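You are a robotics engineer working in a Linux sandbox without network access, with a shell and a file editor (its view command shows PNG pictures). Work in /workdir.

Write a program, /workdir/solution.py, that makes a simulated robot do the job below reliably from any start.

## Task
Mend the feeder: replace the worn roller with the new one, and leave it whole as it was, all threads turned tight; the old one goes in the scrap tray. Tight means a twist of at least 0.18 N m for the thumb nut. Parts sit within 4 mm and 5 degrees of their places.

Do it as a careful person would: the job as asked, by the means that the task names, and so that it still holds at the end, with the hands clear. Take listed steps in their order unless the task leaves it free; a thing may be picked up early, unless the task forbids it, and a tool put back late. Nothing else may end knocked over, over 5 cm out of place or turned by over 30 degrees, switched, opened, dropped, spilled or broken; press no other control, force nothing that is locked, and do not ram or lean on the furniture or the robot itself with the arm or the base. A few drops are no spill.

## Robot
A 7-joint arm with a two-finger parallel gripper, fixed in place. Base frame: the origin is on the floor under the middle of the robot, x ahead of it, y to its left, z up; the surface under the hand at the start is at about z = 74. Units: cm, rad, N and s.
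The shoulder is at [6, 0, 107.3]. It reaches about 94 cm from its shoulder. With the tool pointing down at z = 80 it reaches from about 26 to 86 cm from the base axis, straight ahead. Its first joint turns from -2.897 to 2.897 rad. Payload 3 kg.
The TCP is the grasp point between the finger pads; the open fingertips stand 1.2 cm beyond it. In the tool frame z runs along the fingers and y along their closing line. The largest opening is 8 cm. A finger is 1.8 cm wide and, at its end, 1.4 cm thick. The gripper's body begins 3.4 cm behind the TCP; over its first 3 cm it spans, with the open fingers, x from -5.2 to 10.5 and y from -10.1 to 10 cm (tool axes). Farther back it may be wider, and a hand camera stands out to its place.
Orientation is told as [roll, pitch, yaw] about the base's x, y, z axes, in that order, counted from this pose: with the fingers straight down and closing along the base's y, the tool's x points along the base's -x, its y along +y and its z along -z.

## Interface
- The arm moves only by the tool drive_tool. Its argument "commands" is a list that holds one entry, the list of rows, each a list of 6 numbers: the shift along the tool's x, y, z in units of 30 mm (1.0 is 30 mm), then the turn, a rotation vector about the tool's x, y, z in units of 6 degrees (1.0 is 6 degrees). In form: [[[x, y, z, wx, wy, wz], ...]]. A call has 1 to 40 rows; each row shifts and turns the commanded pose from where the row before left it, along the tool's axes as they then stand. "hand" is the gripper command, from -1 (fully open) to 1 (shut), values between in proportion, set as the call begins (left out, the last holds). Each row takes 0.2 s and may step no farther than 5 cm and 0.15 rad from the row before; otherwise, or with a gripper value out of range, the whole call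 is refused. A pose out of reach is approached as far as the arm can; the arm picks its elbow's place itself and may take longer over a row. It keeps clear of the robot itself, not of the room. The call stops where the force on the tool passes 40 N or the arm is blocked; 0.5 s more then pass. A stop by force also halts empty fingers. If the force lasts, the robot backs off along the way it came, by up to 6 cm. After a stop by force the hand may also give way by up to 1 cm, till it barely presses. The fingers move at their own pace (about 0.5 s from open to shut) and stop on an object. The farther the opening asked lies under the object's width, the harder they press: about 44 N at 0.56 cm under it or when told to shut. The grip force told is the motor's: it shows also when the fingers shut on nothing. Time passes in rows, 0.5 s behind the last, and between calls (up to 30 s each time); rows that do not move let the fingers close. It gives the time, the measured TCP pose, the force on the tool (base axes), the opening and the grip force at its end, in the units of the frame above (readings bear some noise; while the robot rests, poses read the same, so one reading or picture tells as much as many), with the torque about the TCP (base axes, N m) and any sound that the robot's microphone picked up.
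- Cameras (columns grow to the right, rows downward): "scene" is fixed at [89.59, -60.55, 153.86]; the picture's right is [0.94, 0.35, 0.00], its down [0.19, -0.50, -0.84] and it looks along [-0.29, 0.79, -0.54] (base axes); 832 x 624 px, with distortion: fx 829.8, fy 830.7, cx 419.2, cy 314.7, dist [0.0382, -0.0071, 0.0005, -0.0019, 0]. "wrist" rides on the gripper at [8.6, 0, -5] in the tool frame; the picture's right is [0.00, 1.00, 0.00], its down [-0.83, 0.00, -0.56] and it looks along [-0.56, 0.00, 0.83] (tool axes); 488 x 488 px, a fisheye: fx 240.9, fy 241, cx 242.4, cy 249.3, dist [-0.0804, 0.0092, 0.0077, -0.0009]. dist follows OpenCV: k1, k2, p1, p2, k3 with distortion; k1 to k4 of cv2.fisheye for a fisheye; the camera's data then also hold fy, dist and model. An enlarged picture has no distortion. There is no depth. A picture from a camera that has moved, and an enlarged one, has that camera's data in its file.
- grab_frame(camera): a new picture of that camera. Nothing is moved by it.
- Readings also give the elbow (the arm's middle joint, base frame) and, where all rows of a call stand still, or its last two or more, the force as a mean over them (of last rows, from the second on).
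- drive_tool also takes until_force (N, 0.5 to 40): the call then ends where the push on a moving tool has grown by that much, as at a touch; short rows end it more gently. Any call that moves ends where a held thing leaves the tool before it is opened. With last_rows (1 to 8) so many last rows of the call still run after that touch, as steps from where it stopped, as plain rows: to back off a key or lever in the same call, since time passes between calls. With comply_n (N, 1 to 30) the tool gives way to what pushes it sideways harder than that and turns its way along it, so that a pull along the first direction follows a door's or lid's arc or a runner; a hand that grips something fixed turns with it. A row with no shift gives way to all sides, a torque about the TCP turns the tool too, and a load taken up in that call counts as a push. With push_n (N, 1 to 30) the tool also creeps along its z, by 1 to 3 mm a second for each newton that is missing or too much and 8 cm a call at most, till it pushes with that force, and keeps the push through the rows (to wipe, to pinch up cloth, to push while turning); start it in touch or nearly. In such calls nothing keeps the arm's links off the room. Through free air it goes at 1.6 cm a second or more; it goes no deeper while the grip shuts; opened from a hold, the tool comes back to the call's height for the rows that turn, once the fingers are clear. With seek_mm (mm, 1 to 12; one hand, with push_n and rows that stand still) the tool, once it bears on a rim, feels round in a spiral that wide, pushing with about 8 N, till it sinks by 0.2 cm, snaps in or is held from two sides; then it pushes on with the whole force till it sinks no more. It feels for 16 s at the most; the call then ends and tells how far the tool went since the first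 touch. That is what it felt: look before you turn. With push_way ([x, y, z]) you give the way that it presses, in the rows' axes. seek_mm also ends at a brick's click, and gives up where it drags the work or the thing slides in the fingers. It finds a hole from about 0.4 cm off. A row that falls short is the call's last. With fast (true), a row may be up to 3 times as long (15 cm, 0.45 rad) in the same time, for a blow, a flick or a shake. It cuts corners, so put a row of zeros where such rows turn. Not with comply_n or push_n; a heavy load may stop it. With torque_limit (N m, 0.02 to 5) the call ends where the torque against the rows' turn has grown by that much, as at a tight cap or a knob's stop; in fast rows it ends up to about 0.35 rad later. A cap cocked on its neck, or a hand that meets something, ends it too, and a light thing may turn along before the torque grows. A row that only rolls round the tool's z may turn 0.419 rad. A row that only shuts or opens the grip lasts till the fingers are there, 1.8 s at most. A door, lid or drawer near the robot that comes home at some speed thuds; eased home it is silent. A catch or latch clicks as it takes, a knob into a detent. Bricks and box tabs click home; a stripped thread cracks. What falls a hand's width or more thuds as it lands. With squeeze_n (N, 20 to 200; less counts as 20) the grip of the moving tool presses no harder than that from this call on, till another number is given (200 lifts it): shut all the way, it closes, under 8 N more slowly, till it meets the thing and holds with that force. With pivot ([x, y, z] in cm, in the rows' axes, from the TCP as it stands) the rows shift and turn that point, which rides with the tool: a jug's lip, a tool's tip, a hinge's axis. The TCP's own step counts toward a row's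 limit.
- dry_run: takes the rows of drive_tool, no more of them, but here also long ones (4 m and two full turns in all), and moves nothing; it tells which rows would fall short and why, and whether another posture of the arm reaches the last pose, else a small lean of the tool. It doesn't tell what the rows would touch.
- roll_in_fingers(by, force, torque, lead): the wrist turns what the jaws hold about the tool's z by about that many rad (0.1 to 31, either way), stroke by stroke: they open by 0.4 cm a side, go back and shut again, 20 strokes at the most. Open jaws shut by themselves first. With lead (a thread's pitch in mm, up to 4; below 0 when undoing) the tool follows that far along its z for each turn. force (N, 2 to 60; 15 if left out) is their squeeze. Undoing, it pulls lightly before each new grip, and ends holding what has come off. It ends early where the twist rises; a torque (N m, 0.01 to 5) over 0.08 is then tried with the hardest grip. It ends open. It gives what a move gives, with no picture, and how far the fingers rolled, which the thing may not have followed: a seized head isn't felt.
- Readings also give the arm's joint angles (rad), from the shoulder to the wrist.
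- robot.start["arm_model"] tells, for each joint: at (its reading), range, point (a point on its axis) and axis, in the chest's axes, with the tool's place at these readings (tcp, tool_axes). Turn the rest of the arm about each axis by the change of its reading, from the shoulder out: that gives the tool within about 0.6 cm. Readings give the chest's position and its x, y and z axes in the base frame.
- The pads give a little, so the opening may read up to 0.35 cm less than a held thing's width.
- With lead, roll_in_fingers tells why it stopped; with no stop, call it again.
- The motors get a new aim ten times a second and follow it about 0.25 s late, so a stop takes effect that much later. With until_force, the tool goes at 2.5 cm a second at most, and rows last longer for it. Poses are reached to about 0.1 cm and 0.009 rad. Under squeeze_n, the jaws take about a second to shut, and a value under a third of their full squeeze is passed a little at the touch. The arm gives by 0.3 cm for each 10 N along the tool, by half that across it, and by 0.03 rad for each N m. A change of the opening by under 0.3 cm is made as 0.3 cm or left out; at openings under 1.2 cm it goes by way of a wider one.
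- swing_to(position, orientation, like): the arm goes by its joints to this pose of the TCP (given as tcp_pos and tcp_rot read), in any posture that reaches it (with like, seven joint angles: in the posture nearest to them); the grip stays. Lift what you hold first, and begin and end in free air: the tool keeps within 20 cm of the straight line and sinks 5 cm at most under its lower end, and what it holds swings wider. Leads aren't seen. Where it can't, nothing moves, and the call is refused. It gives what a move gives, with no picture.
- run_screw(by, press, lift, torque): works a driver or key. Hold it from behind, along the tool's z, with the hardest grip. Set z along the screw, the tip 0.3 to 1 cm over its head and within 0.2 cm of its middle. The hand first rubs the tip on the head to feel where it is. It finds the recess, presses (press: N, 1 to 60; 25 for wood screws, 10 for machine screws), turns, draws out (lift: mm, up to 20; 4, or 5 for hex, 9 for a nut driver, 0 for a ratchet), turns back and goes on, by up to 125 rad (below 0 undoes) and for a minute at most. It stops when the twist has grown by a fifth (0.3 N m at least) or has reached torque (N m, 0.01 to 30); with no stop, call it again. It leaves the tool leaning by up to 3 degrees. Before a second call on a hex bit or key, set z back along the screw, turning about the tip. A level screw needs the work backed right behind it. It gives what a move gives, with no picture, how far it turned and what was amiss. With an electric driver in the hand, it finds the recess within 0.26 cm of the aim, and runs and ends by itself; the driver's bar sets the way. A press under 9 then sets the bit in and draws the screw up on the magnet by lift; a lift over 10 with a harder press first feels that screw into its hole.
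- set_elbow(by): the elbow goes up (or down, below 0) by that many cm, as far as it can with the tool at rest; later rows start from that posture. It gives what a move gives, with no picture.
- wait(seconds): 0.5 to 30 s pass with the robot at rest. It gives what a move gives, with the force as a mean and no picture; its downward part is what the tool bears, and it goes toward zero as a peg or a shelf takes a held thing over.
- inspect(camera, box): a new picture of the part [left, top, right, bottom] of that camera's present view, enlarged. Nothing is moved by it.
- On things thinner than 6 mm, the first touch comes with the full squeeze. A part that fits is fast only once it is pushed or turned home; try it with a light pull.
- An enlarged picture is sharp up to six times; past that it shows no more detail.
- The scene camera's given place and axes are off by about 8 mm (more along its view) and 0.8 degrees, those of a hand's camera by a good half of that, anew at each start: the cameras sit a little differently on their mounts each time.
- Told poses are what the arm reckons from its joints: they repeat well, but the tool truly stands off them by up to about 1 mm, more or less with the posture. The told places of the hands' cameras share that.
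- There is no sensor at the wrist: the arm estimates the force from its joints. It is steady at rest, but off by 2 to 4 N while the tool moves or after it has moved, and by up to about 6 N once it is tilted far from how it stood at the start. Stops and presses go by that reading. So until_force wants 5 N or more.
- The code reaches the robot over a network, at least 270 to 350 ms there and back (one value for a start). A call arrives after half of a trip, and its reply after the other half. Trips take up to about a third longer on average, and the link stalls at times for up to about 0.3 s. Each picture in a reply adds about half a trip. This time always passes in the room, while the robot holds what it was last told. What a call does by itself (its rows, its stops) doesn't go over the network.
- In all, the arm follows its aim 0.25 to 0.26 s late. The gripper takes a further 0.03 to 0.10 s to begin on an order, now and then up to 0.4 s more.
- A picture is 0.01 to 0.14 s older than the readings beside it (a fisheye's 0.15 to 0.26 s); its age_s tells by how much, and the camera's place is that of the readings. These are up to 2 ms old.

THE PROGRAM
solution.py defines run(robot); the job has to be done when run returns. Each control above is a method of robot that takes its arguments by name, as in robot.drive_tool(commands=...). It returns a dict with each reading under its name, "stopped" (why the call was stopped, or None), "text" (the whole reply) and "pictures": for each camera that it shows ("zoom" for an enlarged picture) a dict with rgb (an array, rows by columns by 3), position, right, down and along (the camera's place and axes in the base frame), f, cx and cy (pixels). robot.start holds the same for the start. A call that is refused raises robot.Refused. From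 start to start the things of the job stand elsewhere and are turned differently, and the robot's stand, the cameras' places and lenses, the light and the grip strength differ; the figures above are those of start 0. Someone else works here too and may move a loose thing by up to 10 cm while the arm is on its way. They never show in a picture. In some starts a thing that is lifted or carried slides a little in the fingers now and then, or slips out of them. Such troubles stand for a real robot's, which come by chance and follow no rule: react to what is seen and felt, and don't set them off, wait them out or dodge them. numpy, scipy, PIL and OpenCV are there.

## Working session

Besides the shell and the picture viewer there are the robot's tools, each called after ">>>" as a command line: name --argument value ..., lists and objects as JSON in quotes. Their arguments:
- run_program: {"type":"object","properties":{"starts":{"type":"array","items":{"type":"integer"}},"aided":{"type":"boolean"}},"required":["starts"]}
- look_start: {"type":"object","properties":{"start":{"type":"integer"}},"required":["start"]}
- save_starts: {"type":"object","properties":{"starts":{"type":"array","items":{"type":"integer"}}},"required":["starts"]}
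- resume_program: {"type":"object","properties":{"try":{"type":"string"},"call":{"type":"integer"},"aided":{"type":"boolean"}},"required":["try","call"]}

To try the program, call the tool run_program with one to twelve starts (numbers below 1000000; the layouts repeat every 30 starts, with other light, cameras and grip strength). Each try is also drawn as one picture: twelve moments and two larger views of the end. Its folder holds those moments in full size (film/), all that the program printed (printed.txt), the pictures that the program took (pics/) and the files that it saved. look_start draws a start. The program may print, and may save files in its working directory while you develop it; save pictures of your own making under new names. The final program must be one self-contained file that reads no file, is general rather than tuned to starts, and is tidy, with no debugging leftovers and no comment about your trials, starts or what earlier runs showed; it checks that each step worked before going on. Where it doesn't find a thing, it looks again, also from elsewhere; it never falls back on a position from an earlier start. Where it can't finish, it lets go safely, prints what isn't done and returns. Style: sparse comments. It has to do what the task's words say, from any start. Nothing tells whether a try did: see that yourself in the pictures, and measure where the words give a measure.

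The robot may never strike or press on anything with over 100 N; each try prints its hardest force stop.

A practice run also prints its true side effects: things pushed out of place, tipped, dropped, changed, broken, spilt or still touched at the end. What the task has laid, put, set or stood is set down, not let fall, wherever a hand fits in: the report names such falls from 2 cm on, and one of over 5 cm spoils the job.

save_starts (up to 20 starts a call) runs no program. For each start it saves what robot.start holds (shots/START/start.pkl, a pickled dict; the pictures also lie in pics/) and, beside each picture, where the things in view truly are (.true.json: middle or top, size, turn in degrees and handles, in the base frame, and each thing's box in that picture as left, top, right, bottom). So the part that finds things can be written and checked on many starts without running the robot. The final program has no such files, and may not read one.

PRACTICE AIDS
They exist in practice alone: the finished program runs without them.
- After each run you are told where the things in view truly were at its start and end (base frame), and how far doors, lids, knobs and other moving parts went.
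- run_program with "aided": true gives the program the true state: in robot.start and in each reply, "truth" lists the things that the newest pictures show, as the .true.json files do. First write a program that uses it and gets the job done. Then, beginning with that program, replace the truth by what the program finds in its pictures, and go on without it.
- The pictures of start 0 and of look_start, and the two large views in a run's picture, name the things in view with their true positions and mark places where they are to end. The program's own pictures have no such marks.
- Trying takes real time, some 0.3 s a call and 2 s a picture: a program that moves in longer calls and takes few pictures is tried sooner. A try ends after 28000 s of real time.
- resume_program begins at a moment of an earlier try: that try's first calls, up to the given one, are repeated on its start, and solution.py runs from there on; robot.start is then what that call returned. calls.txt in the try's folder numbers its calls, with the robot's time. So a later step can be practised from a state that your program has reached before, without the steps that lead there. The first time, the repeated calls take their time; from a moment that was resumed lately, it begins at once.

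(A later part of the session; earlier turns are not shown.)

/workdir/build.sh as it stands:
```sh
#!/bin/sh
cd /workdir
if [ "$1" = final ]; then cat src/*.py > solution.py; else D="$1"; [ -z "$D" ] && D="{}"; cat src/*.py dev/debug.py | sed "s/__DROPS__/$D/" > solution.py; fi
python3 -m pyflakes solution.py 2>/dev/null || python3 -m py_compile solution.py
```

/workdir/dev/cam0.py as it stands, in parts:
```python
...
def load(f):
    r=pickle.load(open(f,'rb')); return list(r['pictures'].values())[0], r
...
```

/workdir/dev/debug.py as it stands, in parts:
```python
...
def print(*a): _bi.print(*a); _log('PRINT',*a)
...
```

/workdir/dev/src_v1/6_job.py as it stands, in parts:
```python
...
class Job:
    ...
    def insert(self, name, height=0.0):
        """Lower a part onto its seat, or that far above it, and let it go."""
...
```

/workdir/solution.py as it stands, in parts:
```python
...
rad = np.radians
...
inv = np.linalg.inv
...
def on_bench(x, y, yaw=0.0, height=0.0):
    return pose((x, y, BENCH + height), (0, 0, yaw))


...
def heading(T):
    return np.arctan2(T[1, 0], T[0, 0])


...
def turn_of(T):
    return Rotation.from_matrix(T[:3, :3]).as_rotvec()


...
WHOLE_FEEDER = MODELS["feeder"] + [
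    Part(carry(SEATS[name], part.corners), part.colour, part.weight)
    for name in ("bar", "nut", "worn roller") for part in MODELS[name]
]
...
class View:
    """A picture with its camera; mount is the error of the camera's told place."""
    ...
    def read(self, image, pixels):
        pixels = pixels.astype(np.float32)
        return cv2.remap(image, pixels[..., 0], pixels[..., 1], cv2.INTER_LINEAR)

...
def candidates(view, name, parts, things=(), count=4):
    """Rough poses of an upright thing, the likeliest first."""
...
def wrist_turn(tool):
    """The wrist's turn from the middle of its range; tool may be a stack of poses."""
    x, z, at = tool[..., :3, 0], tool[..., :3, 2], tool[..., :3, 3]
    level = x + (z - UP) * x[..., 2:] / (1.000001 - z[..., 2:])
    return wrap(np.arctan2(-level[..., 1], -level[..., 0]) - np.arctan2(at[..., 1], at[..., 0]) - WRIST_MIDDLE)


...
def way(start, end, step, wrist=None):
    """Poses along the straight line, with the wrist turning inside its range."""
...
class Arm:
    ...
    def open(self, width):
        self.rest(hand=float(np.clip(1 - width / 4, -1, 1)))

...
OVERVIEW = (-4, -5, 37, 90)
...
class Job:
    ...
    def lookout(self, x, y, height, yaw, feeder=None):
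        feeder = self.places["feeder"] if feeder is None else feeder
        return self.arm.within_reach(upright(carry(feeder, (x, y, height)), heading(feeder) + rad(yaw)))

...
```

>>> run_program --starts '[300,304,305,306,307,308,309,311,312,313,315,317]'

```text
start 300: the program ran to its end; ended at 909 s after 280 calls; force stops 0; side effects: none; picture: runs/044_start300/film.png
truly, at the start (base frame, cm): new roller middle [37.9, 50.6, 76.0], turned 139.0 degrees; pressure bar middle [61.2, 47.0, 82.5], turned -45.0 degrees; thumb nut middle [67.4, 40.8, 83.2], turned -45.0 degrees; worn roller middle [61.5, 46.7, 78.5], turned -45.0 degrees; scrap tray top [75.3, 23.8, 74.4], turned -66.0 degrees; roller cradle middle [42.7, 64.7, 75.8], turned -79.0 degrees
truly, at the end (base frame, cm): new roller middle [61.4, 46.8, 78.5], turned -45.0 degrees; pressure bar middle [61.2, 47.1, 82.5], turned -45.0 degrees; thumb nut middle [67.4, 40.8, 83.2], turned -90.0 degrees; worn roller middle [75.3, 23.8, 76.4], turned -66.0 degrees; scrap tray top [75.3, 23.8, 74.4], turned -66.0 degrees; leaflet middle [79.2, 65.5, 87.3], turned -44.0 degrees; roller cradle middle [42.7, 64.7, 75.8], turned -79.0 degrees
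The feeder is mended.

start 304: the program ran to its end; ended at 885 s after 279 calls; force stops 0; side effects: none; picture: runs/044_start304/film.png
truly, at the start (base frame, cm): new roller middle [45.8, 49.7, 76.0], turned -177.0 degrees; pressure bar middle [61.2, 54.1, 82.5], turned -45.0 degrees; thumb nut middle [67.4, 47.9, 83.2], turned -45.0 degrees; worn roller middle [61.5, 53.7, 78.5], turned -45.0 degrees; scrap tray top [75.1, 32.1, 74.4], turned -23.0 degrees
truly, at the end (base frame, cm): new roller middle [61.5, 53.7, 78.5], turned -45.0 degrees; pressure bar middle [61.2, 54.1, 82.5], turned -45.0 degrees; thumb nut middle [67.4, 47.9, 83.2], turned -65.0 degrees; worn roller middle [75.1, 32.2, 76.4], turned -23.0 degrees; scrap tray top [75.0, 32.1, 74.4], turned -23.0 degrees; leaflet middle [71.4, 74.8, 87.3], turned -50.0 degrees; roller cradle middle [48.1, 74.5, 75.8], turned -45.0 degrees
The feeder is mended.

start 305: the program ran to its end; ended at 875 s after 296 calls; force stops 0; side effects: none; picture: runs/044_start305/film.png
truly, at the start (base frame, cm): new roller middle [48.3, 44.7, 76.0], turned -49.0 degrees; pressure bar middle [61.2, 54.1, 82.5], turned -45.0 degrees; thumb nut middle [67.4, 47.9, 83.2], turned -45.0 degrees; worn roller middle [61.5, 53.7, 78.5], turned -45.0 degrees; scrap tray top [76.8, 31.3, 74.4], turned -42.0 degrees
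truly, at the end (base frame, cm): new roller middle [61.6, 53.6, 78.5], turned -45.0 degrees; pressure bar middle [61.2, 54.1, 82.5], turned -45.0 degrees; thumb nut middle [67.4, 47.9, 83.2], turned -46.0 degrees; worn roller middle [76.7, 31.1, 76.4], turned -42.0 degrees; scrap tray top [76.8, 31.3, 74.4], turned -42.0 degrees; leaflet middle [79.8, 65.7, 87.3], turned -45.0 degrees; roller cradle middle [43.5, 70.8, 75.8], turned -30.0 degrees
The feeder is mended.

start 306: the program ran to its end; ended at 909 s after 289 calls; force stops 0; side effects: none; picture: runs/044_start306/film.png
truly, at the start (base frame, cm): new roller middle [61.7, 8.1, 76.0], turned -169.0 degrees; pressure bar middle [71.5, -5.0, 82.5], turned -90.0 degrees; thumb nut middle [71.5, -13.8, 83.2], turned -90.0 degrees; worn roller middle [71.5, -5.5, 78.5], turned -90.0 degrees; scrap tray top [64.0, -30.0, 74.4], turned -53.0 degrees; scrap tray middle [64.0, -30.0, 75.7], turned -53.0 degrees
truly, at the end (base frame, cm): new roller middle [71.5, -5.5, 78.5], turned -90.0 degrees; pressure bar middle [71.5, -5.0, 82.5], turned -90.0 degrees; thumb nut middle [71.5, -13.8, 83.2], turned -133.0 degrees; worn roller middle [64.0, -30.1, 76.4], turned 127.0 degrees; scrap tray top [64.0, -30.1, 74.4], turned -53.0 degrees; leaflet middle [91.8, -2.6, 87.3], turned -89.0 degrees; roller cradle middle [64.6, 21.3, 75.8], turned -84.0 degrees
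Trying to take the pressure bar off: the bar slipped out of the fingers.
The feeder is mended.

start 307: the program ran to its end; ended at 887 s after 294 calls; force stops 0; side effects: none; picture: runs/044_start307/film.png
truly, at the start (base frame, cm): new roller middle [26.1, 63.1, 76.0], turned -108.0 degrees; pressure bar middle [47.0, 61.2, 82.5], turned -45.0 degrees; thumb nut middle [53.2, 54.9, 83.2], turned -45.0 degrees; worn roller middle [47.4, 60.8, 78.5], turned -45.0 degrees; scrap tray top [59.4, 39.7, 74.4], turned -67.0 degrees; scrap tray middle [59.4, 39.7, 75.7], turned -67.0 degrees
truly, at the end (base frame, cm): new roller middle [47.4, 60.8, 78.5], turned -45.0 degrees; pressure bar middle [47.0, 61.2, 82.5], turned -45.0 degrees; thumb nut middle [53.2, 54.9, 83.2], turned -71.0 degrees; worn roller middle [59.7, 39.7, 76.4], turned -67.0 degrees; scrap tray top [59.4, 39.7, 74.4], turned -67.0 degrees; leaflet middle [64.8, 75.8, 87.3], turned -55.0 degrees; roller cradle middle [33.8, 76.9, 75.8], turned -22.0 degrees
Trying to screw the thumb nut on tight: the nut slipped out of the fingers.
The feeder is mended.

start 308: the program ran to its end; ended at 865 s after 295 calls; force stops 0; side effects: none; picture: runs/044_start308/film.png
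truly, at the start (base frame, cm): new roller middle [31.8, 55.2, 76.0], turned -89.0 degrees; pressure bar middle [54.1, 54.1, 82.5], turned -45.0 degrees; thumb nut middle [60.3, 47.9, 83.2], turned -45.0 degrees; worn roller middle [54.4, 53.7, 78.5], turned -45.0 degrees; scrap tray top [60.3, 31.6, 74.4], turned -66.0 degrees; scrap tray middle [60.3, 31.6, 75.7], turned -66.0 degrees
truly, at the end (base frame, cm): new roller middle [54.4, 53.7, 78.5], turned -45.0 degrees; pressure bar middle [54.1, 54.1, 82.5], turned -45.0 degrees; thumb nut middle [60.3, 47.9, 83.2], turned -77.0 degrees; worn roller middle [60.4, 31.5, 76.4], turned -66.0 degrees; scrap tray top [60.3, 31.6, 74.4], turned -66.0 degrees; leaflet middle [65.8, 73.9, 87.3], turned -41.0 degrees; roller cradle middle [35.0, 70.3, 75.8], turned -36.0 degrees; scrap tray middle [60.3, 31.6, 75.7], turned -66.0 degrees
The feeder is mended.

start 309: the program ran to its end; ended at 841 s after 259 calls; force stops 0; side effects: none; picture: runs/044_start309/film.png
truly, at the start (base frame, cm): new roller middle [70.7, 24.4, 76.0], turned 13.0 degrees; pressure bar middle [71.5, 5.0, 82.5], turned -90.0 degrees; thumb nut middle [71.5, -3.8, 83.2], turned -90.0 degrees; worn roller middle [71.5, 4.5, 78.5], turned -90.0 degrees; scrap tray top [67.8, -23.0, 74.4], turned -86.0 degrees
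truly, at the end (base frame, cm): new roller middle [71.5, 4.6, 78.5], turned -90.0 degrees; pressure bar middle [71.5, 5.1, 82.5], turned -90.0 degrees; thumb nut middle [71.5, -3.8, 83.2], turned -111.0 degrees; worn roller middle [68.1, -23.1, 76.4], turned -87.0 degrees; scrap tray top [67.8, -23.0, 74.4], turned -86.0 degrees; leaflet middle [94.3, -4.8, 87.3], turned -94.0 degrees; roller cradle middle [78.7, 30.3, 75.8], turned -56.0 degrees
The feeder is mended.

start 311: the program ran to its end; ended at 44 s after 36 calls; force stops 0; side effects: none; picture: runs/044_start311/film.png
truly, at the start (base frame, cm): new roller middle [8.7, 55.4, 76.0], turned 137.0 degrees; pressure bar middle [10.0, 71.5, 82.5], turned 0.0 degrees; thumb nut middle [18.8, 71.5, 83.2], turned 0.0 degrees; worn roller middle [10.5, 71.5, 78.5], turned 0.0 degrees; scrap tray top [35.7, 63.7, 74.4], turned -9.0 degrees; roller cradle middle [-8.9, 63.2, 75.8], turned -24.0 degrees
truly, at the end (base frame, cm): new roller middle [8.7, 55.4, 76.0], turned 137.0 degrees; pressure bar middle [10.0, 71.5, 82.5], turned 0.0 degrees; thumb nut middle [18.8, 71.5, 83.2], turned 0.0 degrees; worn roller middle [10.5, 71.5, 78.5], turned 0.0 degrees; scrap tray top [35.7, 63.7, 74.4], turned -9.0 degrees; roller cradle middle [-8.9, 63.2, 75.8], turned -24.0 degrees
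Trying to find the feeder: the arm fell short.
Trying to find the feeder: the arm fell short.
Trying to find the feeder: the arm fell short.
Trying to find the feeder: the arm fell short.
Trying to find the feeder: the arm fell short.
Trying to find the feeder: the arm fell short.
Not done: find the feeder; take the thumb nut off; take the pressure bar off; lay the worn roller in the scrap tray; fit the new roller; put the pressure bar back; screw the thumb nut on tight.

start 312: the program ran to its end; ended at 862 s after 274 calls; force stops 0; side effects: none; picture: runs/044_start312/film.png
truly, at the start (base frame, cm): new roller middle [38.7, 64.5, 76.0], turned -134.0 degrees; pressure bar middle [57.6, 50.6, 82.5], turned -45.0 degrees; thumb nut middle [63.9, 44.3, 83.2], turned -45.0 degrees; worn roller middle [58.0, 50.2, 78.5], turned -45.0 degrees; scrap tray top [71.0, 25.6, 74.4], turned -66.0 degrees
truly, at the end (base frame, cm): new roller middle [58.0, 50.2, 78.5], turned -45.0 degrees; pressure bar middle [57.6, 50.7, 82.5], turned -45.0 degrees; thumb nut middle [63.9, 44.3, 83.2], turned -87.0 degrees; worn roller middle [70.9, 25.5, 76.4], turned -66.0 degrees; scrap tray top [71.1, 25.6, 74.4], turned -66.0 degrees; leaflet middle [75.8, 63.3, 87.3], turned -45.0 degrees
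The feeder is mended.

start 313: the program ran to its end; ended at 947 s after 341 calls; force stops 1, the hardest at 40 N; side effects: none; picture: runs/044_start313/film.png
truly, at the start (base frame, cm): new roller middle [50.0, 33.4, 76.0], turned -14.0 degrees; pressure bar middle [61.2, 47.0, 82.5], turned -45.0 degrees; thumb nut middle [67.4, 40.8, 83.2], turned -45.0 degrees; worn roller middle [61.5, 46.7, 78.5], turned -45.0 degrees; scrap tray top [81.7, 26.1, 74.4], turned -48.0 degrees; roller cradle middle [41.2, 55.6, 75.8], turned -56.0 degrees
truly, at the end (base frame, cm): new roller middle [61.6, 46.6, 78.5], turned -45.0 degrees; pressure bar middle [61.2, 47.1, 82.5], turned -45.0 degrees; thumb nut middle [67.4, 40.8, 83.2], turned -92.0 degrees; worn roller middle [82.7, 25.8, 76.4], turned -48.0 degrees; scrap tray top [82.7, 25.9, 74.4], turned -48.0 degrees; roller cradle middle [41.2, 55.6, 75.8], turned -56.0 degrees; leaflet middle [83.6, 56.3, 87.3], turned -53.0 degrees
Trying to take the thumb nut off: the nut slipped out of the fingers.
The feeder is mended.

start 315: the program ran to its end; ended at 996 s after 339 calls; force stops 0; side effects: none; picture: runs/044_start315/film.png
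truly, at the start (base frame, cm): new roller middle [58.9, 8.7, 76.0], turned 33.0 degrees; pressure bar middle [71.5, -5.0, 82.5], turned -90.0 degrees; thumb nut middle [71.5, -13.8, 83.2], turned -90.0 degrees; worn roller middle [71.5, -5.5, 78.5], turned -90.0 degrees; scrap tray top [77.3, -31.0, 74.4], turned -71.0 degrees
truly, at the end (base frame, cm): new roller middle [71.5, -5.5, 78.5], turned -90.0 degrees; pressure bar middle [71.6, -5.0, 82.5], turned -90.0 degrees; thumb nut middle [71.5, -13.8, 83.2], turned -105.0 degrees; worn roller middle [77.7, -30.9, 76.4], turned -71.0 degrees; scrap tray top [77.3, -31.1, 74.4], turned -71.0 degrees; leaflet middle [94.2, 5.6, 87.3], turned -84.0 degrees; roller cradle middle [72.7, 20.8, 75.8], turned -114.0 degrees
Trying to lay the worn roller in the scrap tray: the worn roller slipped out of the fingers.
The feeder is mended.

start 317: the program ran to its end; ended at 929 s after 295 calls; force stops 0; side effects: none; picture: runs/044_start317/film.png
truly, at the start (base frame, cm): new roller middle [55.8, 14.0, 76.0], turned 41.0 degrees; pressure bar middle [71.5, 5.0, 82.5], turned -90.0 degrees; thumb nut middle [71.5, -3.8, 83.2], turned -90.0 degrees; worn roller middle [71.5, 4.5, 78.5], turned -90.0 degrees; scrap tray top [61.6, -20.9, 74.4], turned -112.0 degrees
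truly, at the end (base frame, cm): new roller middle [71.5, 4.6, 78.5], turned -90.0 degrees; pressure bar middle [71.6, 5.0, 82.5], turned -90.0 degrees; thumb nut middle [71.5, -3.8, 83.2], turned -95.0 degrees; worn roller middle [61.4, -20.9, 76.4], turned -112.0 degrees; scrap tray top [61.6, -20.9, 74.4], turned -112.0 degrees; leaflet middle [94.6, -1.5, 87.3], turned -99.0 degrees; roller cradle middle [74.5, 32.8, 75.8], turned -58.0 degrees
The feeder is mended.
```

View /workdir/runs/044_start311/film.png

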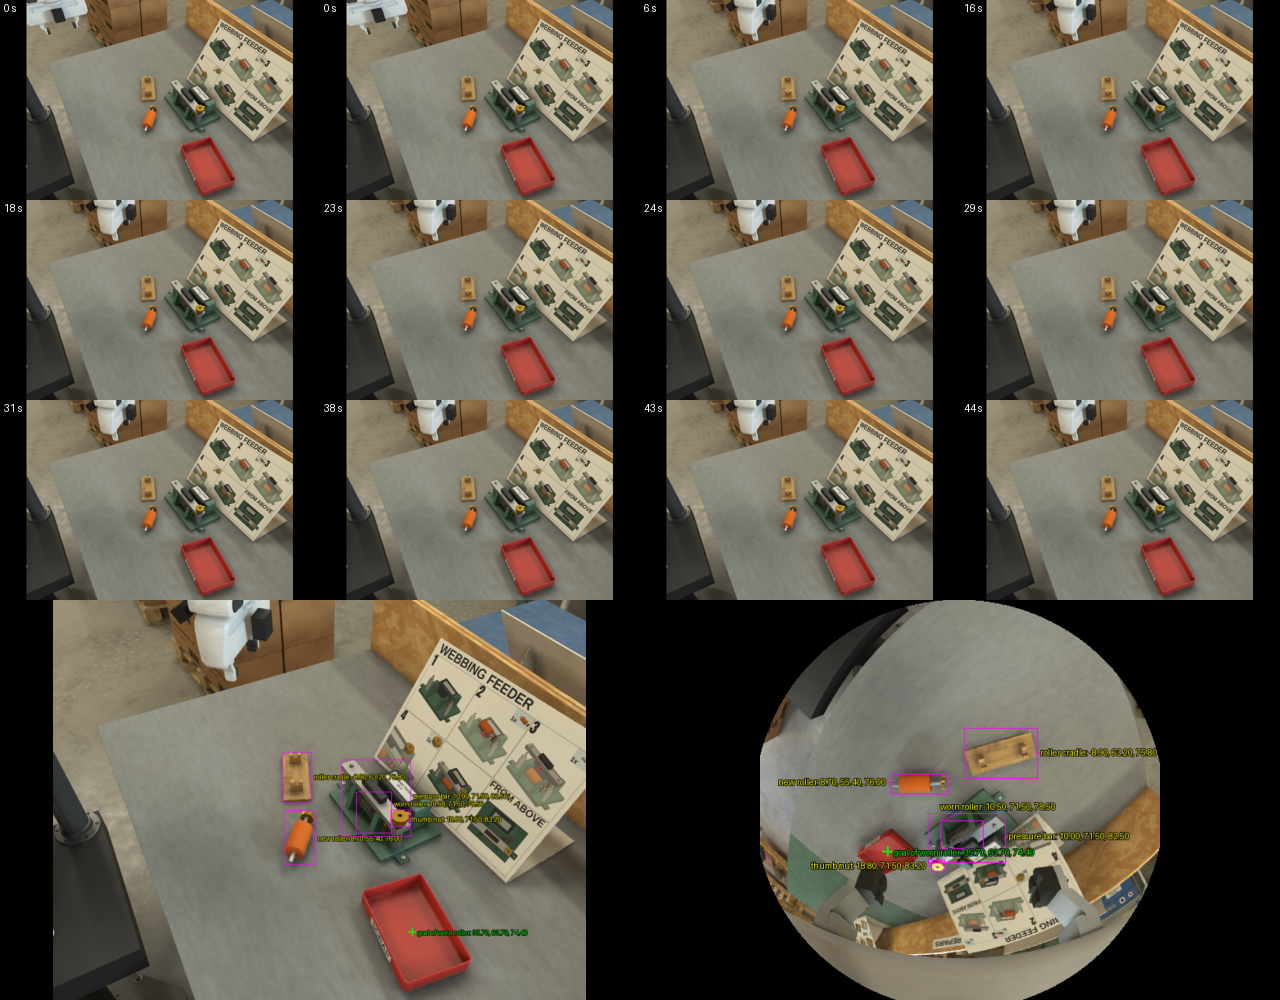

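```bash
cd /workdir && cat runs/044_start311/calls.txt | head -40; ls runs/044_start311/pics; ls runs/044_start313 runs/044_start313/film; sed -n 1,140p runs/044_start313/calls.txt | tr '\n' ';'
```

```text
1 0.2 s grab_frame
2 6.0 s drive_tool
3 7.1 s drive_tool
4 8.2 s drive_tool
5 9.2 s drive_tool
6 10.3 s drive_tool
7 10.7 s grab_frame
8 12.8 s drive_tool
9 14.0 s drive_tool
10 15.1 s drive_tool
11 16.1 s drive_tool
12 17.2 s drive_tool
13 17.6 s grab_frame
14 19.5 s drive_tool
15 20.6 s drive_tool
16 21.6 s drive_tool
17 22.7 s drive_tool
18 23.8 s drive_tool
19 24.2 s grab_frame
20 26.3 s drive_tool
21 27.3 s drive_tool
22 28.4 s drive_tool
23 29.5 s drive_tool
24 30.6 s drive_tool
25 30.9 s grab_frame
26 33.0 s drive_tool
27 34.1 s drive_tool
28 35.2 s drive_tool
29 36.2 s drive_tool
30 37.3 s drive_tool
31 37.7 s grab_frame
32 39.8 s drive_tool
33 40.9 s drive_tool
34 42.0 s drive_tool
35 43.1 s drive_tool
36 44.2 s drive_tool
000_scene.json
000_scene.png
000_wrist.json
000_wrist.png
001_scene.json
001_scene.png
008_scene.json
008_scene.png
015_scene.json
015_scene.png
022_scene.json
022_scene.png
029_scene.json
029_scene.png
036_scene.json
036_scene.png
runs/044_start313:
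calls.txt
film
film.png
pics
printed.txt
solution.py

runs/044_start313/film:
00_0s.png
01_18s.png
02_46s.png
03_67s.png
04_152s.png
05_300s.png
06_374s.png
07_440s.png
08_551s.png
09_649s.png
10_821s.png
11_947s.png
1 0.2 s grab_frame;2 4.0 s drive_tool;3 4.3 s grab_frame;4 7.6 s drive_tool;5 7.9 s grab_frame;6 11.3 s drive_tool;7 11.7 s grab_frame;8 17.7 s drive_tool;9 18.1 s grab_frame;10 21.6 s drive_tool;11 21.9 s grab_frame;12 29.1 s drive_tool;13 29.4 s grab_frame;14 34.2 s drive_tool;15 34.6 s grab_frame;16 39.3 s drive_tool;17 42.2 s drive_tool;18 42.5 s grab_frame;19 45.7 s drive_tool;20 46.0 s grab_frame;21 49.7 s drive_tool;22 50.0 s grab_frame;23 53.4 s drive_tool;24 53.7 s grab_frame;25 56.9 s drive_tool;26 57.3 s grab_frame;27 60.2 s drive_tool;28 60.5 s grab_frame;29 63.7 s drive_tool;30 64.0 s grab_frame;31 67.4 s drive_tool;32 67.7 s grab_frame;33 71.0 s drive_tool;34 71.3 s grab_frame;35 78.0 s drive_tool;36 82.9 s drive_tool;37 83.9 s drive_tool;38 84.2 s grab_frame;39 87.4 s drive_tool;40 87.8 s grab_frame;41 89.4 s drive_tool;42 152.3 s roll_in_fingers;43 152.6 s grab_frame;44 154.2 s drive_tool;45 217.8 s roll_in_fingers;46 218.2 s grab_frame;47 219.8 s drive_tool;48 282.6 s roll_in_fingers;49 284.3 s drive_tool;50 284.6 s grab_frame;51 287.1 s drive_tool;52 288.9 s drive_tool;53 291.9 s drive_tool;54 293.8 s drive_tool;55 296.4 s drive_tool;56 296.8 s grab_frame;57 300.0 s drive_tool;58 300.3 s grab_frame;59 303.9 s drive_tool;60 304.3 s grab_frame;61 307.7 s drive_tool;62 308.1 s grab_frame;63 311.3 s drive_tool;64 311.6 s grab_frame;65 316.6 s drive_tool;66 316.9 s grab_frame;67 320.0 s drive_tool;68 320.3 s grab_frame;69 323.9 s drive_tool;70 324.3 s grab_frame;71 327.7 s drive_tool;72 328.0 s grab_frame;73 336.4 s drive_tool;74 340.3 s drive_tool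;75 340.6 s grab_frame;76 343.8 s drive_tool;77 344.1 s grab_frame;78 347.9 s drive_tool;79 348.2 s grab_frame;80 351.7 s drive_tool;81 352.0 s grab_frame;82 355.2 s drive_tool;83 355.6 s grab_frame;84 360.9 s drive_tool;85 363.1 s drive_tool;86 364.8 s drive_tool;87 365.8 s drive_tool;88 369.2 s drive_tool;89 371.1 s drive_tool;90 373.7 s drive_tool;91 374.0 s grab_frame;92 377.1 s drive_tool;93 379.3 s drive_tool;94 379.6 s grab_frame;95 380.9 s drive_tool;96 383.3 s drive_tool;97 384.6 s drive_tool;98 386.3 s drive_tool;99 389.4 s drive_tool;100 389.7 s grab_frame;101 392.0 s drive_tool;102 395.8 s drive_tool;103 396.1 s grab_frame;104 399.3 s drive_tool;105 399.6 s grab_frame;106 403.3 s drive_tool;107 403.6 s grab_frame;108 407.0 s drive_tool;109 407.4 s grab_frame;110 410.6 s drive_tool;111 410.9 s grab_frame;112 416.8 s drive_tool;113 419.2 s drive_tool;114 420.8 s drive_tool;115 421.8 s drive_tool;116 425.2 s drive_tool;117 427.1 s drive_tool;118 430.8 s drive_tool;119 431.1 s grab_frame;120 435.7 s drive_tool;121 437.7 s drive_tool;122 439.9 s drive_tool;123 440.3 s grab_frame;124 444.8 s drive_tool;125 447.5 s drive_tool;126 449.0 s drive_tool;127 450.6 s drive_tool;128 453.6 s drive_tool;129 454.0 s grab_frame;130 454.6 s grab_frame;131 456.8 s drive_tool;132 461.8 s drive_tool;133 462.1 s grab_frame;134 465.3 s drive_tool;135 465.7 s grab_frame;136 469.3 s drive_tool;137 471.2 s swing_to;138 471.5 s grab_frame;139 475.0 s drive_tool;140 475.3 s grab_frame;
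```

>>> save_starts --starts '[311]'

```text
shots/311: start.pkl, pics/000_scene.true.json, pics/000_wrist.true.json
```

```bash
cd /workdir && cat > /tmp/a.py <<'E'
import sys,pickle; sys.path.insert(0,'/workdir')
from solution import *
np.set_printoptions(suppress=True,precision=2,linewidth=200)
s=pickle.load(open('shots/311/start.pkl','rb'))
print(s['tcp_pos'],s['tcp_rot'],s['joint angles'],s['arm_model']['range'])
class R: start=s
j=Job(R)
v=View(s['pictures']['scene'])
print('wrist',j.arm.wrist,wrist_turn(j.arm.pose))
for T in candidates(v,'feeder',WHOLE_FEEDER,count=5):
    L=j.lookout(*OVERVIEW,T); print(T[:3,3],np.degrees(heading(T)),L[:3,3],wrist_turn(L))
    print([round(float(wrist_turn(p)),2) for p in way(j.arm.pose,L,3,j.arm.wrist)])
from PIL import Image
import json
for n in ('001','008','015'):
    p=json.load(open(f'runs/044_start311/pics/{n}_scene.json')); p['rgb']=np.array(Image.open(f'runs/044_start311/pics/{n}_scene.png').convert('RGB'))
    try:
        for T in candidates(View(p),'feeder',WHOLE_FEEDER,count=5): print(n,T[:3,3],np.degrees(heading(T)))
    except Exception as e: print(e,p.keys())
import glob
for f in sorted(glob.glob('shots/*/start.pkl'),key=lambda f:int(f.split('/')[1]))[:30]:
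    s=pickle.load(open(f,'rb')); print(f.split('/')[1],s['tcp_pos'],s['tcp_rot'],np.array(s['joint angles']))
E
python3 /tmp/a.py; grep -h "^  #[1-4] " runs/032_start131/log.txt | cut -c1-200
```

```text
[-20.35, 36.29, 106.57] [0.0, 0.0, 0.0] [0.976, -0.679, 1.084, 2.361, 0.634, 1.216, 1.7] [[-2.86234, 2.86234], [-1.72788, 1.72788], [-2.86234, 2.86234], [0.10472, 3.03687], [-2.86234, 2.86234], [-0.57596, 3.12414], [-3.64774, 2.07694]]
wrist -2.4853981633974485 -2.8672615982710563
[ 9.6 71.6 74. ] 0.0 [  5.6  66.6 111. ] -0.7015114048081648
[-2.87, -2.78, -2.69, -2.6, -2.51, -2.42, -2.33, -2.24, -2.15, -2.06, -1.96, -1.87, -1.78, -1.69, -1.6, -1.51, -1.42, -1.33, -1.24, -1.15, -1.06, -0.97, -0.88, -0.79, -0.7]
001 [ 9.6 71.6 74. ] 0.0
008 [10.2 71.  74. ] 3.0000000000000004
015 [ 9.6 71.6 74. ] 0.0
0 [38.76, 40.43, 106.72] [0.0, 0.0, 0.0] [ 0.88 -0.08  0.01  2.17  0.    1.05  0.89]
1 [47.77, 29.07, 108.11] [0.0, 0.0, 0.0] [ 0.61 -0.12  0.    2.19  0.    1.08  0.61]
2 [33.52, 44.69, 112.59] [0.0, 0.0, 0.0] [ 1.02 -0.1   0.    2.05  0.    1.2   1.02]
3 [38.73, 10.67, 107.05] [0.0, 0.0, 0.0] [ 0.4  -0.65 -0.07  2.68 -0.05  1.11  0.36]
4 [32.9, 45.28, 105.97] [0.0, 0.0, 0.0] [ 1.03 -0.05  0.01  2.16  0.    1.03  1.03]
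5 [40.71, -1.54, 109.5] [0.0, 0.0, 0.0] [-0.02 -0.65 -0.02  2.62 -0.01  1.18 -0.03]
6 [52.65, -13.33, 111.62] [0.0, 0.0, 0.0] [ 0.12 -0.24 -0.37  2.2  -0.09  1.17 -0.2 ]
7 [17.23, 38.33, 105.71] [0.0, 0.0, 0.0] [ 1.26 -0.44  0.02  2.56  0.01  1.02  1.28]
8 [0.79, 40.97, 109.67] [0.0, 0.0, 0.0] [ 1.   -0.54  0.62  2.44  0.33  1.18  1.42]
9 [51.59, 1.88, 106.36] [0.0, 0.0, 0.001] [ 0.02 -0.26  0.02  2.38  0.01  1.03  0.03]
10 [34.27, -34.34, 106.44] [0.0, 0.0, 0.0] [ 0.13 -0.52 -0.93  2.39 -0.46  1.12 -0.52]
11 [31.28, 46.42, 112.18] [0.0, 0.0, 0.0] [ 1.04 -0.09  0.03  2.04  0.    1.19  1.07]
12 [5.23, 38.79, 108.92] [0.0, 0.0, 0.0] [ 1.16 -0.55  0.39  2.52  0.22  1.14  1.4 ]
13 [38.99, 0.32, 110.02] [0.0, 0.002, 0.0] [ 0.08 -0.72 -0.06  2.65 -0.04  1.21  0.05]
14 [39.34, 11.76, 103.7] [0.0, 0.0, 0.0] [ 0.42 -0.57 -0.08  2.72 -0.05  1.    0.38]
15 [35.34, 17.65, 111.28] [-0.002, 0.0, 0.0] [ 0.49 -0.68  0.04  2.59  0.03  1.23  0.52]
16 [36.06, -17.79, 110.5] [0.0, 0.0, 0.002] [-0.48 -0.65 -0.05  2.59 -0.03  1.2  -0.51]
17 [44.72, -18.78, 105.38] [-0.002, 0.0, 0.004] [ 0.   -0.37 -0.43  2.47 -0.18  1.01 -0.31]
18 [21.5, 41.89, 103.85] [0.0, 0.0, 0.0] [ 1.21 -0.26  0.01  2.45  0.    0.95  1.22]
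19 [49.1, -2.21, 108.26] [0.0, 0.0, 0.0] [-0.03 -0.36 -0.02  2.42 -0.01  1.08 -0.04]
20 [55.48, 4.02, 112.16] [0.0, 0.0, 0.0] [ 0.07 -0.19  0.01  2.15  0.    1.18  0.08]
21 [39.19, -3.78, 105.06] [0.0, 0.0, 0.0] [-0.09 -0.66 -0.02  2.74 -0.01  1.06 -0.1 ]
22 [23.68, 39.48, 103.56] [0.0, 0.0, 0.002] [ 1.15 -0.3   0.    2.5   0.    0.95  1.15]
23 [39.2, 12.27, 104.84] [-0.002, -0.001, 0.002] [ 0.43 -0.59 -0.08  2.7  -0.05  1.03  0.39]
24 [40.43, 7.52, 112.14] [-0.002, -0.003, 0.0] [ 0.18 -0.65  0.04  2.55  0.02  1.24  0.2 ]
25 [48.05, -22.98, 105.74] [0.0, 0.0, 0.0] [ 0.39 -0.29 -0.85  2.31 -0.25  1.04 -0.31]
26 [33.03, 35.51, 107.71] [0.0, 0.002, 0.0] [ 0.97 -0.31 -0.05  2.39 -0.02  1.06  0.93]
27 [35.69, 14.68, 106.35] [0.0, 0.0, 0.0] [ 0.44 -0.69  0.02  2.72  0.02  1.1   0.45]
28 [42.49, 23.41, 104.95] [-0.002, 0.0, 0.002] [ 0.54 -0.32  0.03  2.47  0.01  0.99  0.56]
29 [41.18, 5.56, 112.57] [-0.002, 0.002, 0.002] [ 0.12 -0.64  0.03  2.53  0.02  1.25  0.14]
  #1 pic scene
  #2 t5.7 drive 16  -> [  3.98  67.07 110.96] lean 0 w -0.78 F[1.2, -2.0, -0.5] Mz 0.23 w8.0 g0.0 J[ 1.3  0.4  0.4  1.5 -0.2  1.3  0.2]  
  #3 pic wrist
  #4 t9.1 drive 5  -> [ 0.04  1.06 20.  ] lean 0 w -0.65 F[1.2, -0.4, 0.0] Mz 0.12 w8.0 g0.1 J[ 1.3  0.7  0.3  1.4 -0.2  1.1  0.1]  
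```

```bash
cd /workdir && ./build.sh && python3 - <<'E'
s=open('/workdir/solution.py').read()
s+='''

def run(robot):
    j=Job(robot); a=j.arm
    F=on_bench(9.6,71.6,0); L=j.lookout(*OVERVIEW,F)
    path=way(a.aim,L,3.0,a.wrist)
    rows=[np.r_[T[:3,3]/3,turn_of(T)/rad(6)].tolist() for T in [inv(p)@q for p,q in zip(path,path[1:])]]
    print(robot.dry_run(commands=[rows])['text'])
    r=robot.drive_tool(commands=[rows]); print(r['text'])
'''
open('/workdir/solution.py','w').write(s)
E
```

```text
(no output)
```

>>> run_program --starts '[311]' --aided true

```text
start 311: the program ran to its end; ended at 5 s after 2 calls; force stops 0; side effects: none; picture: runs/046_start311/film.png
truly, at the start (base frame, cm): new roller middle [8.7, 55.4, 76.0], turned 137.0 degrees; pressure bar middle [10.0, 71.5, 82.5], turned 0.0 degrees; thumb nut middle [18.8, 71.5, 83.2], turned 0.0 degrees; worn roller middle [10.5, 71.5, 78.5], turned 0.0 degrees; scrap tray top [35.7, 63.7, 74.4], turned -9.0 degrees; roller cradle middle [-8.9, 63.2, 75.8], turned -24.0 degrees
truly, at the end (base frame, cm): new roller middle [8.7, 55.4, 76.0], turned 137.0 degrees; pressure bar middle [10.0, 71.5, 82.5], turned 0.0 degrees; thumb nut middle [18.8, 71.5, 83.2], turned 0.0 degrees; worn roller middle [10.5, 71.5, 78.5], turned 0.0 degrees; scrap tray top [35.7, 63.7, 74.4], turned -9.0 degrees; roller cradle middle [-8.9, 63.2, 75.8], turned -24.0 degrees
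would fall short: row 14, 15, 16, 17, 18, 19, 20, 21, 22, 23, 24 (row 14: the arm would meet the robot's body; short by 0.9 cm and 0.035 rad; another posture of the arm reaches the last pose)
time_s: 5.0
tcp_pos: [-5.76, 53.28, 109.03]
tcp_rot: [-0.002, 0.004, 0.812]
contact_force: [-1.4, 0.6, -0.8]
moment: [-0.3, -0.23, -0.02]
gripper_width: 8.01
grasp_force: 0.0
joint angles: [-0.082, -1.283, 1.227, 1.937, 1.169, 1.775, 0.218]
elbow: [-22.8, 10.21, 118.88]
out of reach, approached as far as the arm can: row 14 (row 14: the arm would meet the robot's body; short by 0.9 cm and 0.035 rad)
joints allow a turn about the tool's z of: [1.396, 0.0]
chest position: [-0.0, -0.02, 107.3]
chest axes: [[1.0, -0.0001, 0.0], [0.0001, 1.0, 0.0001], [0.0, -0.0001, 1.0]]
```

```bash
cd /workdir && ./build.sh; sed -n 140,341p runs/044_start313/calls.txt | grep -v grab | tr '\n' ';' | sed 's/ s drive_tool//g' | cut -c1-2500
```

```text
141 478.5;143 483.0;144 485.1;146 487.6;147 488.6;148 492.1;149 494.0;150 495.4;152 498.0;153 499.6;155 501.2;156 502.2;157 503.2;158 504.3;159 509.4;161 512.1;162 515.1;164 517.5;165 521.4;167 525.2;169 529.1;171 532.8;173 536.4;175 540.7;176 544.1;178 546.6;179 547.6;180 551.1;181 553.1;182 554.5;184 558.1;185 560.1;186 561.1;188 562.7;189 563.7;190 567.4;192 570.1;193 573.1;195 575.7;196 579.2;198 582.6;200 586.6;202 590.6;204 594.1;206 598.1;207 603.5;209 606.2;210 607.2;211 610.7;212 612.5;213 615.4;215 618.2;216 619.8;218 621.4;219 622.5;220 624.3;222 627.1;223 630.1;225 632.6;226 634.0;228 637.2;230 639.2;231 646.9 s roll_in_fingers;232 648.7;233 654.9;234 656.0;235 657.6;236 659.9;237 660.9;238 662.5;239 663.5;240 665.2;241 666.2;242 667.9;243 668.9;244 670.5;245 671.5;246 673.1;247 674.2;248 675.8;249 676.8;250 678.5;251 679.5;252 681.1;253 682.1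;254 683.7;255 684.7;256 686.3;257 687.3;258 688.9;259 689.9;260 691.6;261 692.6;262 694.2;263 695.2;264 696.8;265 697.8;266 699.5;267 700.5;268 702.1;269 703.1;270 704.7;271 705.8;272 707.4;273 708.4;274 710.1;275 711.1;276 712.7;277 713.8;278 715.4;279 716.3;280 717.9;281 719.0;282 720.6;283 721.6;284 723.2;285 724.2;286 725.9;287 726.9;288 728.5;289 729.5;290 731.1;291 732.2;292 733.8;293 734.8;294 736.4;295 737.4;296 739.0;297 740.0;298 741.6;299 742.7;300 744.3;301 745.4;302 747.0;303 748.0;304 749.6;305 750.7;306 752.4;307 753.5;308 755.1;309 756.1;310 757.7;311 758.9;312 760.5;313 761.5;314 763.1;315 764.2;316 765.8;317 767.6;319 769.7;320 820.8 s roll_in_fingers;322 822.7;323 873.5 s roll_in_fingers;325 875.5;326 921.5 s roll_in_fingers;327 923.0;328 924.7;329 926.3;330 928.1;331 929.1;332 930.7;333 931.7;334 933.4;335 934.4;336 936.0;337 937.8;338 939.5;339 942.5;341 946.4;
```

>>> run_program --starts '[313]' --aided true

```text
start 313: the program ran to its end; ended at 811 s after 255 calls; force stops 0; side effects: none; picture: runs/047_start313/film.png
truly, at the start (base frame, cm): new roller middle [50.0, 33.4, 76.0], turned -14.0 degrees; pressure bar middle [61.2, 47.0, 82.5], turned -45.0 degrees; thumb nut middle [67.4, 40.8, 83.2], turned -45.0 degrees; worn roller middle [61.5, 46.7, 78.5], turned -45.0 degrees; scrap tray top [81.7, 26.1, 74.4], turned -48.0 degrees; roller cradle middle [41.2, 55.6, 75.8], turned -56.0 degrees
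truly, at the end (base frame, cm): new roller middle [61.5, 46.6, 78.5], turned -45.0 degrees; pressure bar middle [61.1, 47.0, 82.5], turned -45.0 degrees; thumb nut middle [67.4, 40.8, 83.2], turned -94.0 degrees; worn roller middle [81.8, 26.1, 76.4], turned -48.0 degrees; scrap tray top [81.8, 26.2, 74.4], turned -48.0 degrees; roller cradle middle [41.2, 55.6, 75.8], turned -56.0 degrees; leaflet middle [83.6, 56.3, 87.3], turned -53.0 degrees
The feeder is mended.
```

View /workdir/runs/044_start313/film.png

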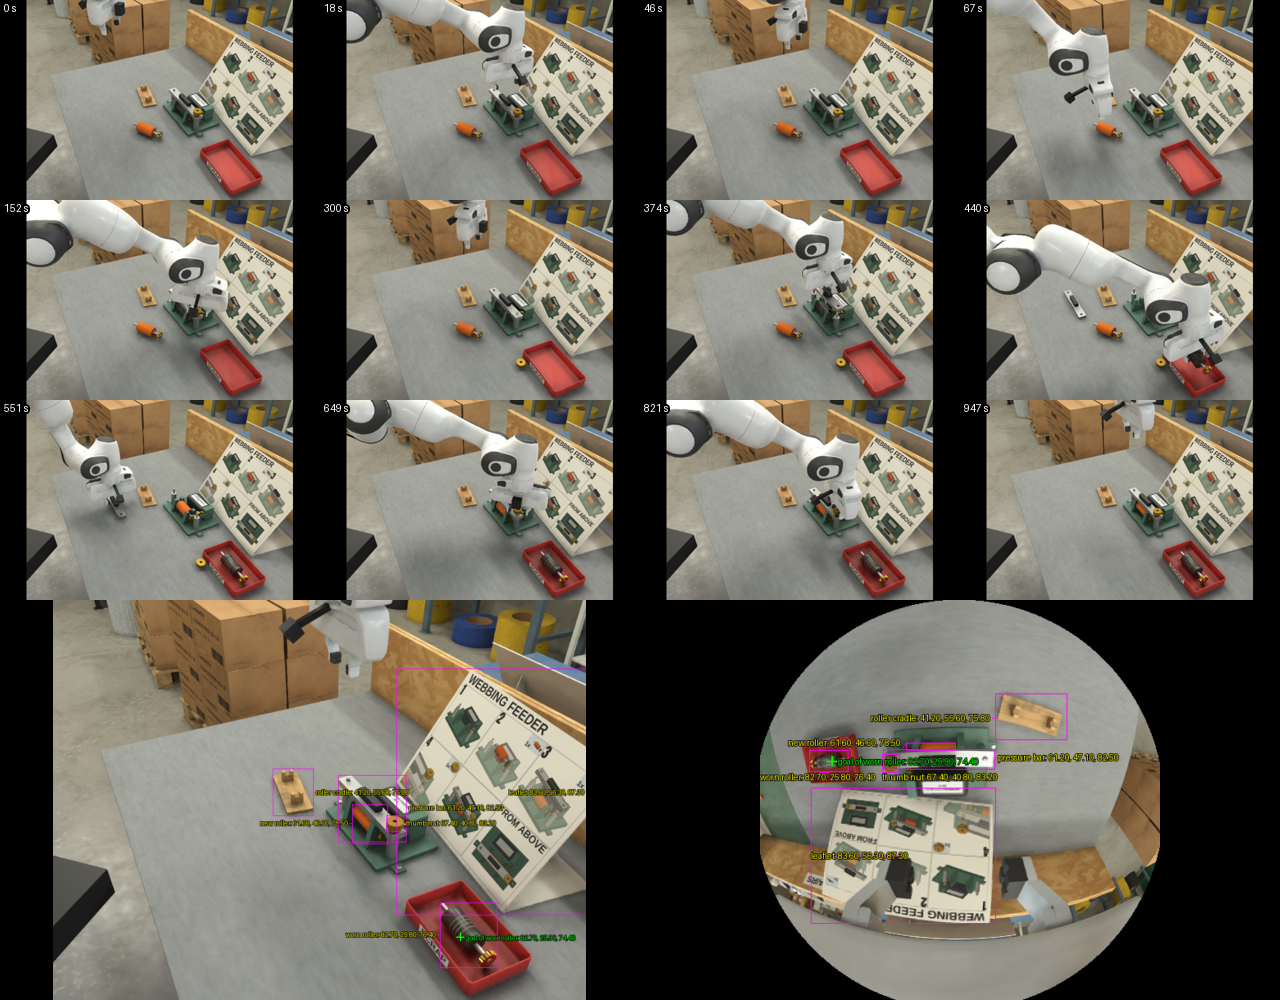

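```bash
cd /workdir && cat > solution.py <<'E'
import numpy as np
def run(robot):
    print(robot.start['text'])
    from PIL import Image
    r=robot.roll_in_fingers(by=4*np.pi,lead=1.25,force=40,torque=0.3); print(r['text'])
    print([t for t in robot.grab_frame(camera='wrist')['truth'] if t['name']=='thumb nut'])
E
ls runs/044_start313/pics | tail -40 | grep png | tr '\n' ' '
```

```text
210_wrist.png 214_wrist.png 218_wrist.png 221_wrist.png 224_wrist.png 227_wrist.png 229_wrist.png 231_wrist.png 233_wrist.png 236_wrist.png 243_wrist.png 246_wrist.png 250_wrist.png 253_wrist.png 256_wrist.png 258_wrist.png 351_wrist.png 355_wrist.png 359_wrist.png 376_wrist.png 
```

>>> resume_program --try "044_start313" --call 230 --aided true

```text
start 313: the program ran to its end; ended at 681 s after 2 calls; force stops 0; side effects: none; picture: runs/048_start313/film.png
truly, at the start (base frame, cm): new roller middle [50.0, 33.4, 76.0], turned -14.0 degrees; pressure bar middle [61.2, 47.0, 82.5], turned -45.0 degrees; thumb nut middle [67.4, 40.8, 83.2], turned -45.0 degrees; worn roller middle [61.5, 46.7, 78.5], turned -45.0 degrees; scrap tray top [81.7, 26.1, 74.4], turned -48.0 degrees; roller cradle middle [41.2, 55.6, 75.8], turned -56.0 degrees
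truly, at the end (base frame, cm): new roller middle [61.6, 46.6, 78.5], turned -45.0 degrees; pressure bar middle [61.2, 47.1, 82.5], turned -45.0 degrees; thumb nut middle [67.4, 40.8, 83.7], turned -61.0 degrees; worn roller middle [82.7, 25.8, 76.4], turned -48.0 degrees; scrap tray top [82.7, 25.9, 74.4], turned -48.0 degrees; leaflet middle [83.6, 56.3, 87.3], turned -53.0 degrees; scrap tray middle [82.7, 25.9, 75.7], turned -48.0 degrees; roller cradle middle [41.2, 55.6, 75.8], turned -56.0 degrees
time_s: 639.2
tcp_pos: [67.58, 40.74, 84.35]
tcp_rot: [0.005, -0.003, 1.567]
contact_force: [-0.3, 0.3, -0.5]
moment: [-0.11, -0.01, 0.06]
gripper_width: 4.75
grasp_force: 0.0
joint angles: [0.803, 0.894, -0.3, 1.342, 0.293, 0.953, -1.129]
elbow: [28.29, 19.61, 121.03]
joints allow a turn about the tool's z of: [3.491, -2.967]
chest position: [0.02, -0.01, 107.29]
chest axes: [[1.0, 0.0, 0.0], [0.0, 1.0, 0.0], [0.0, 0.0, 1.0]]
time_s: 680.4
tcp_pos: [67.44, 40.74, 84.14]
tcp_rot: [0.01, 0.007, -1.583]
contact_force: [-0.7, 0.5, -0.7]
mean force: [-0.57, 0.2, -0.57]
moment: [-0.13, -0.05, -0.03]
gripper_width: 4.84
grasp_force: 0.1
joint angles: [0.859, 0.899, -0.372, 1.365, 0.36, 0.932, 1.988]
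elbow: [27.5, 20.39, 121.0]
chest position: [0.02, -0.01, 107.29]
chest axes: [[1.0, 0.0, 0.0], [0.0, 1.0, 0.0], [0.0, 0.0, 1.0]]
fingers rolled: 12.566
strokes: 5
[{'name': 'thumb nut', 'centre': [67.4, 40.8, 83.7], 'size': [3.2, 3.2, 1.8], 'yaw': -61.0, 'tilt': 0, 'foot_top_z': [82.8, 84.6]}]
```

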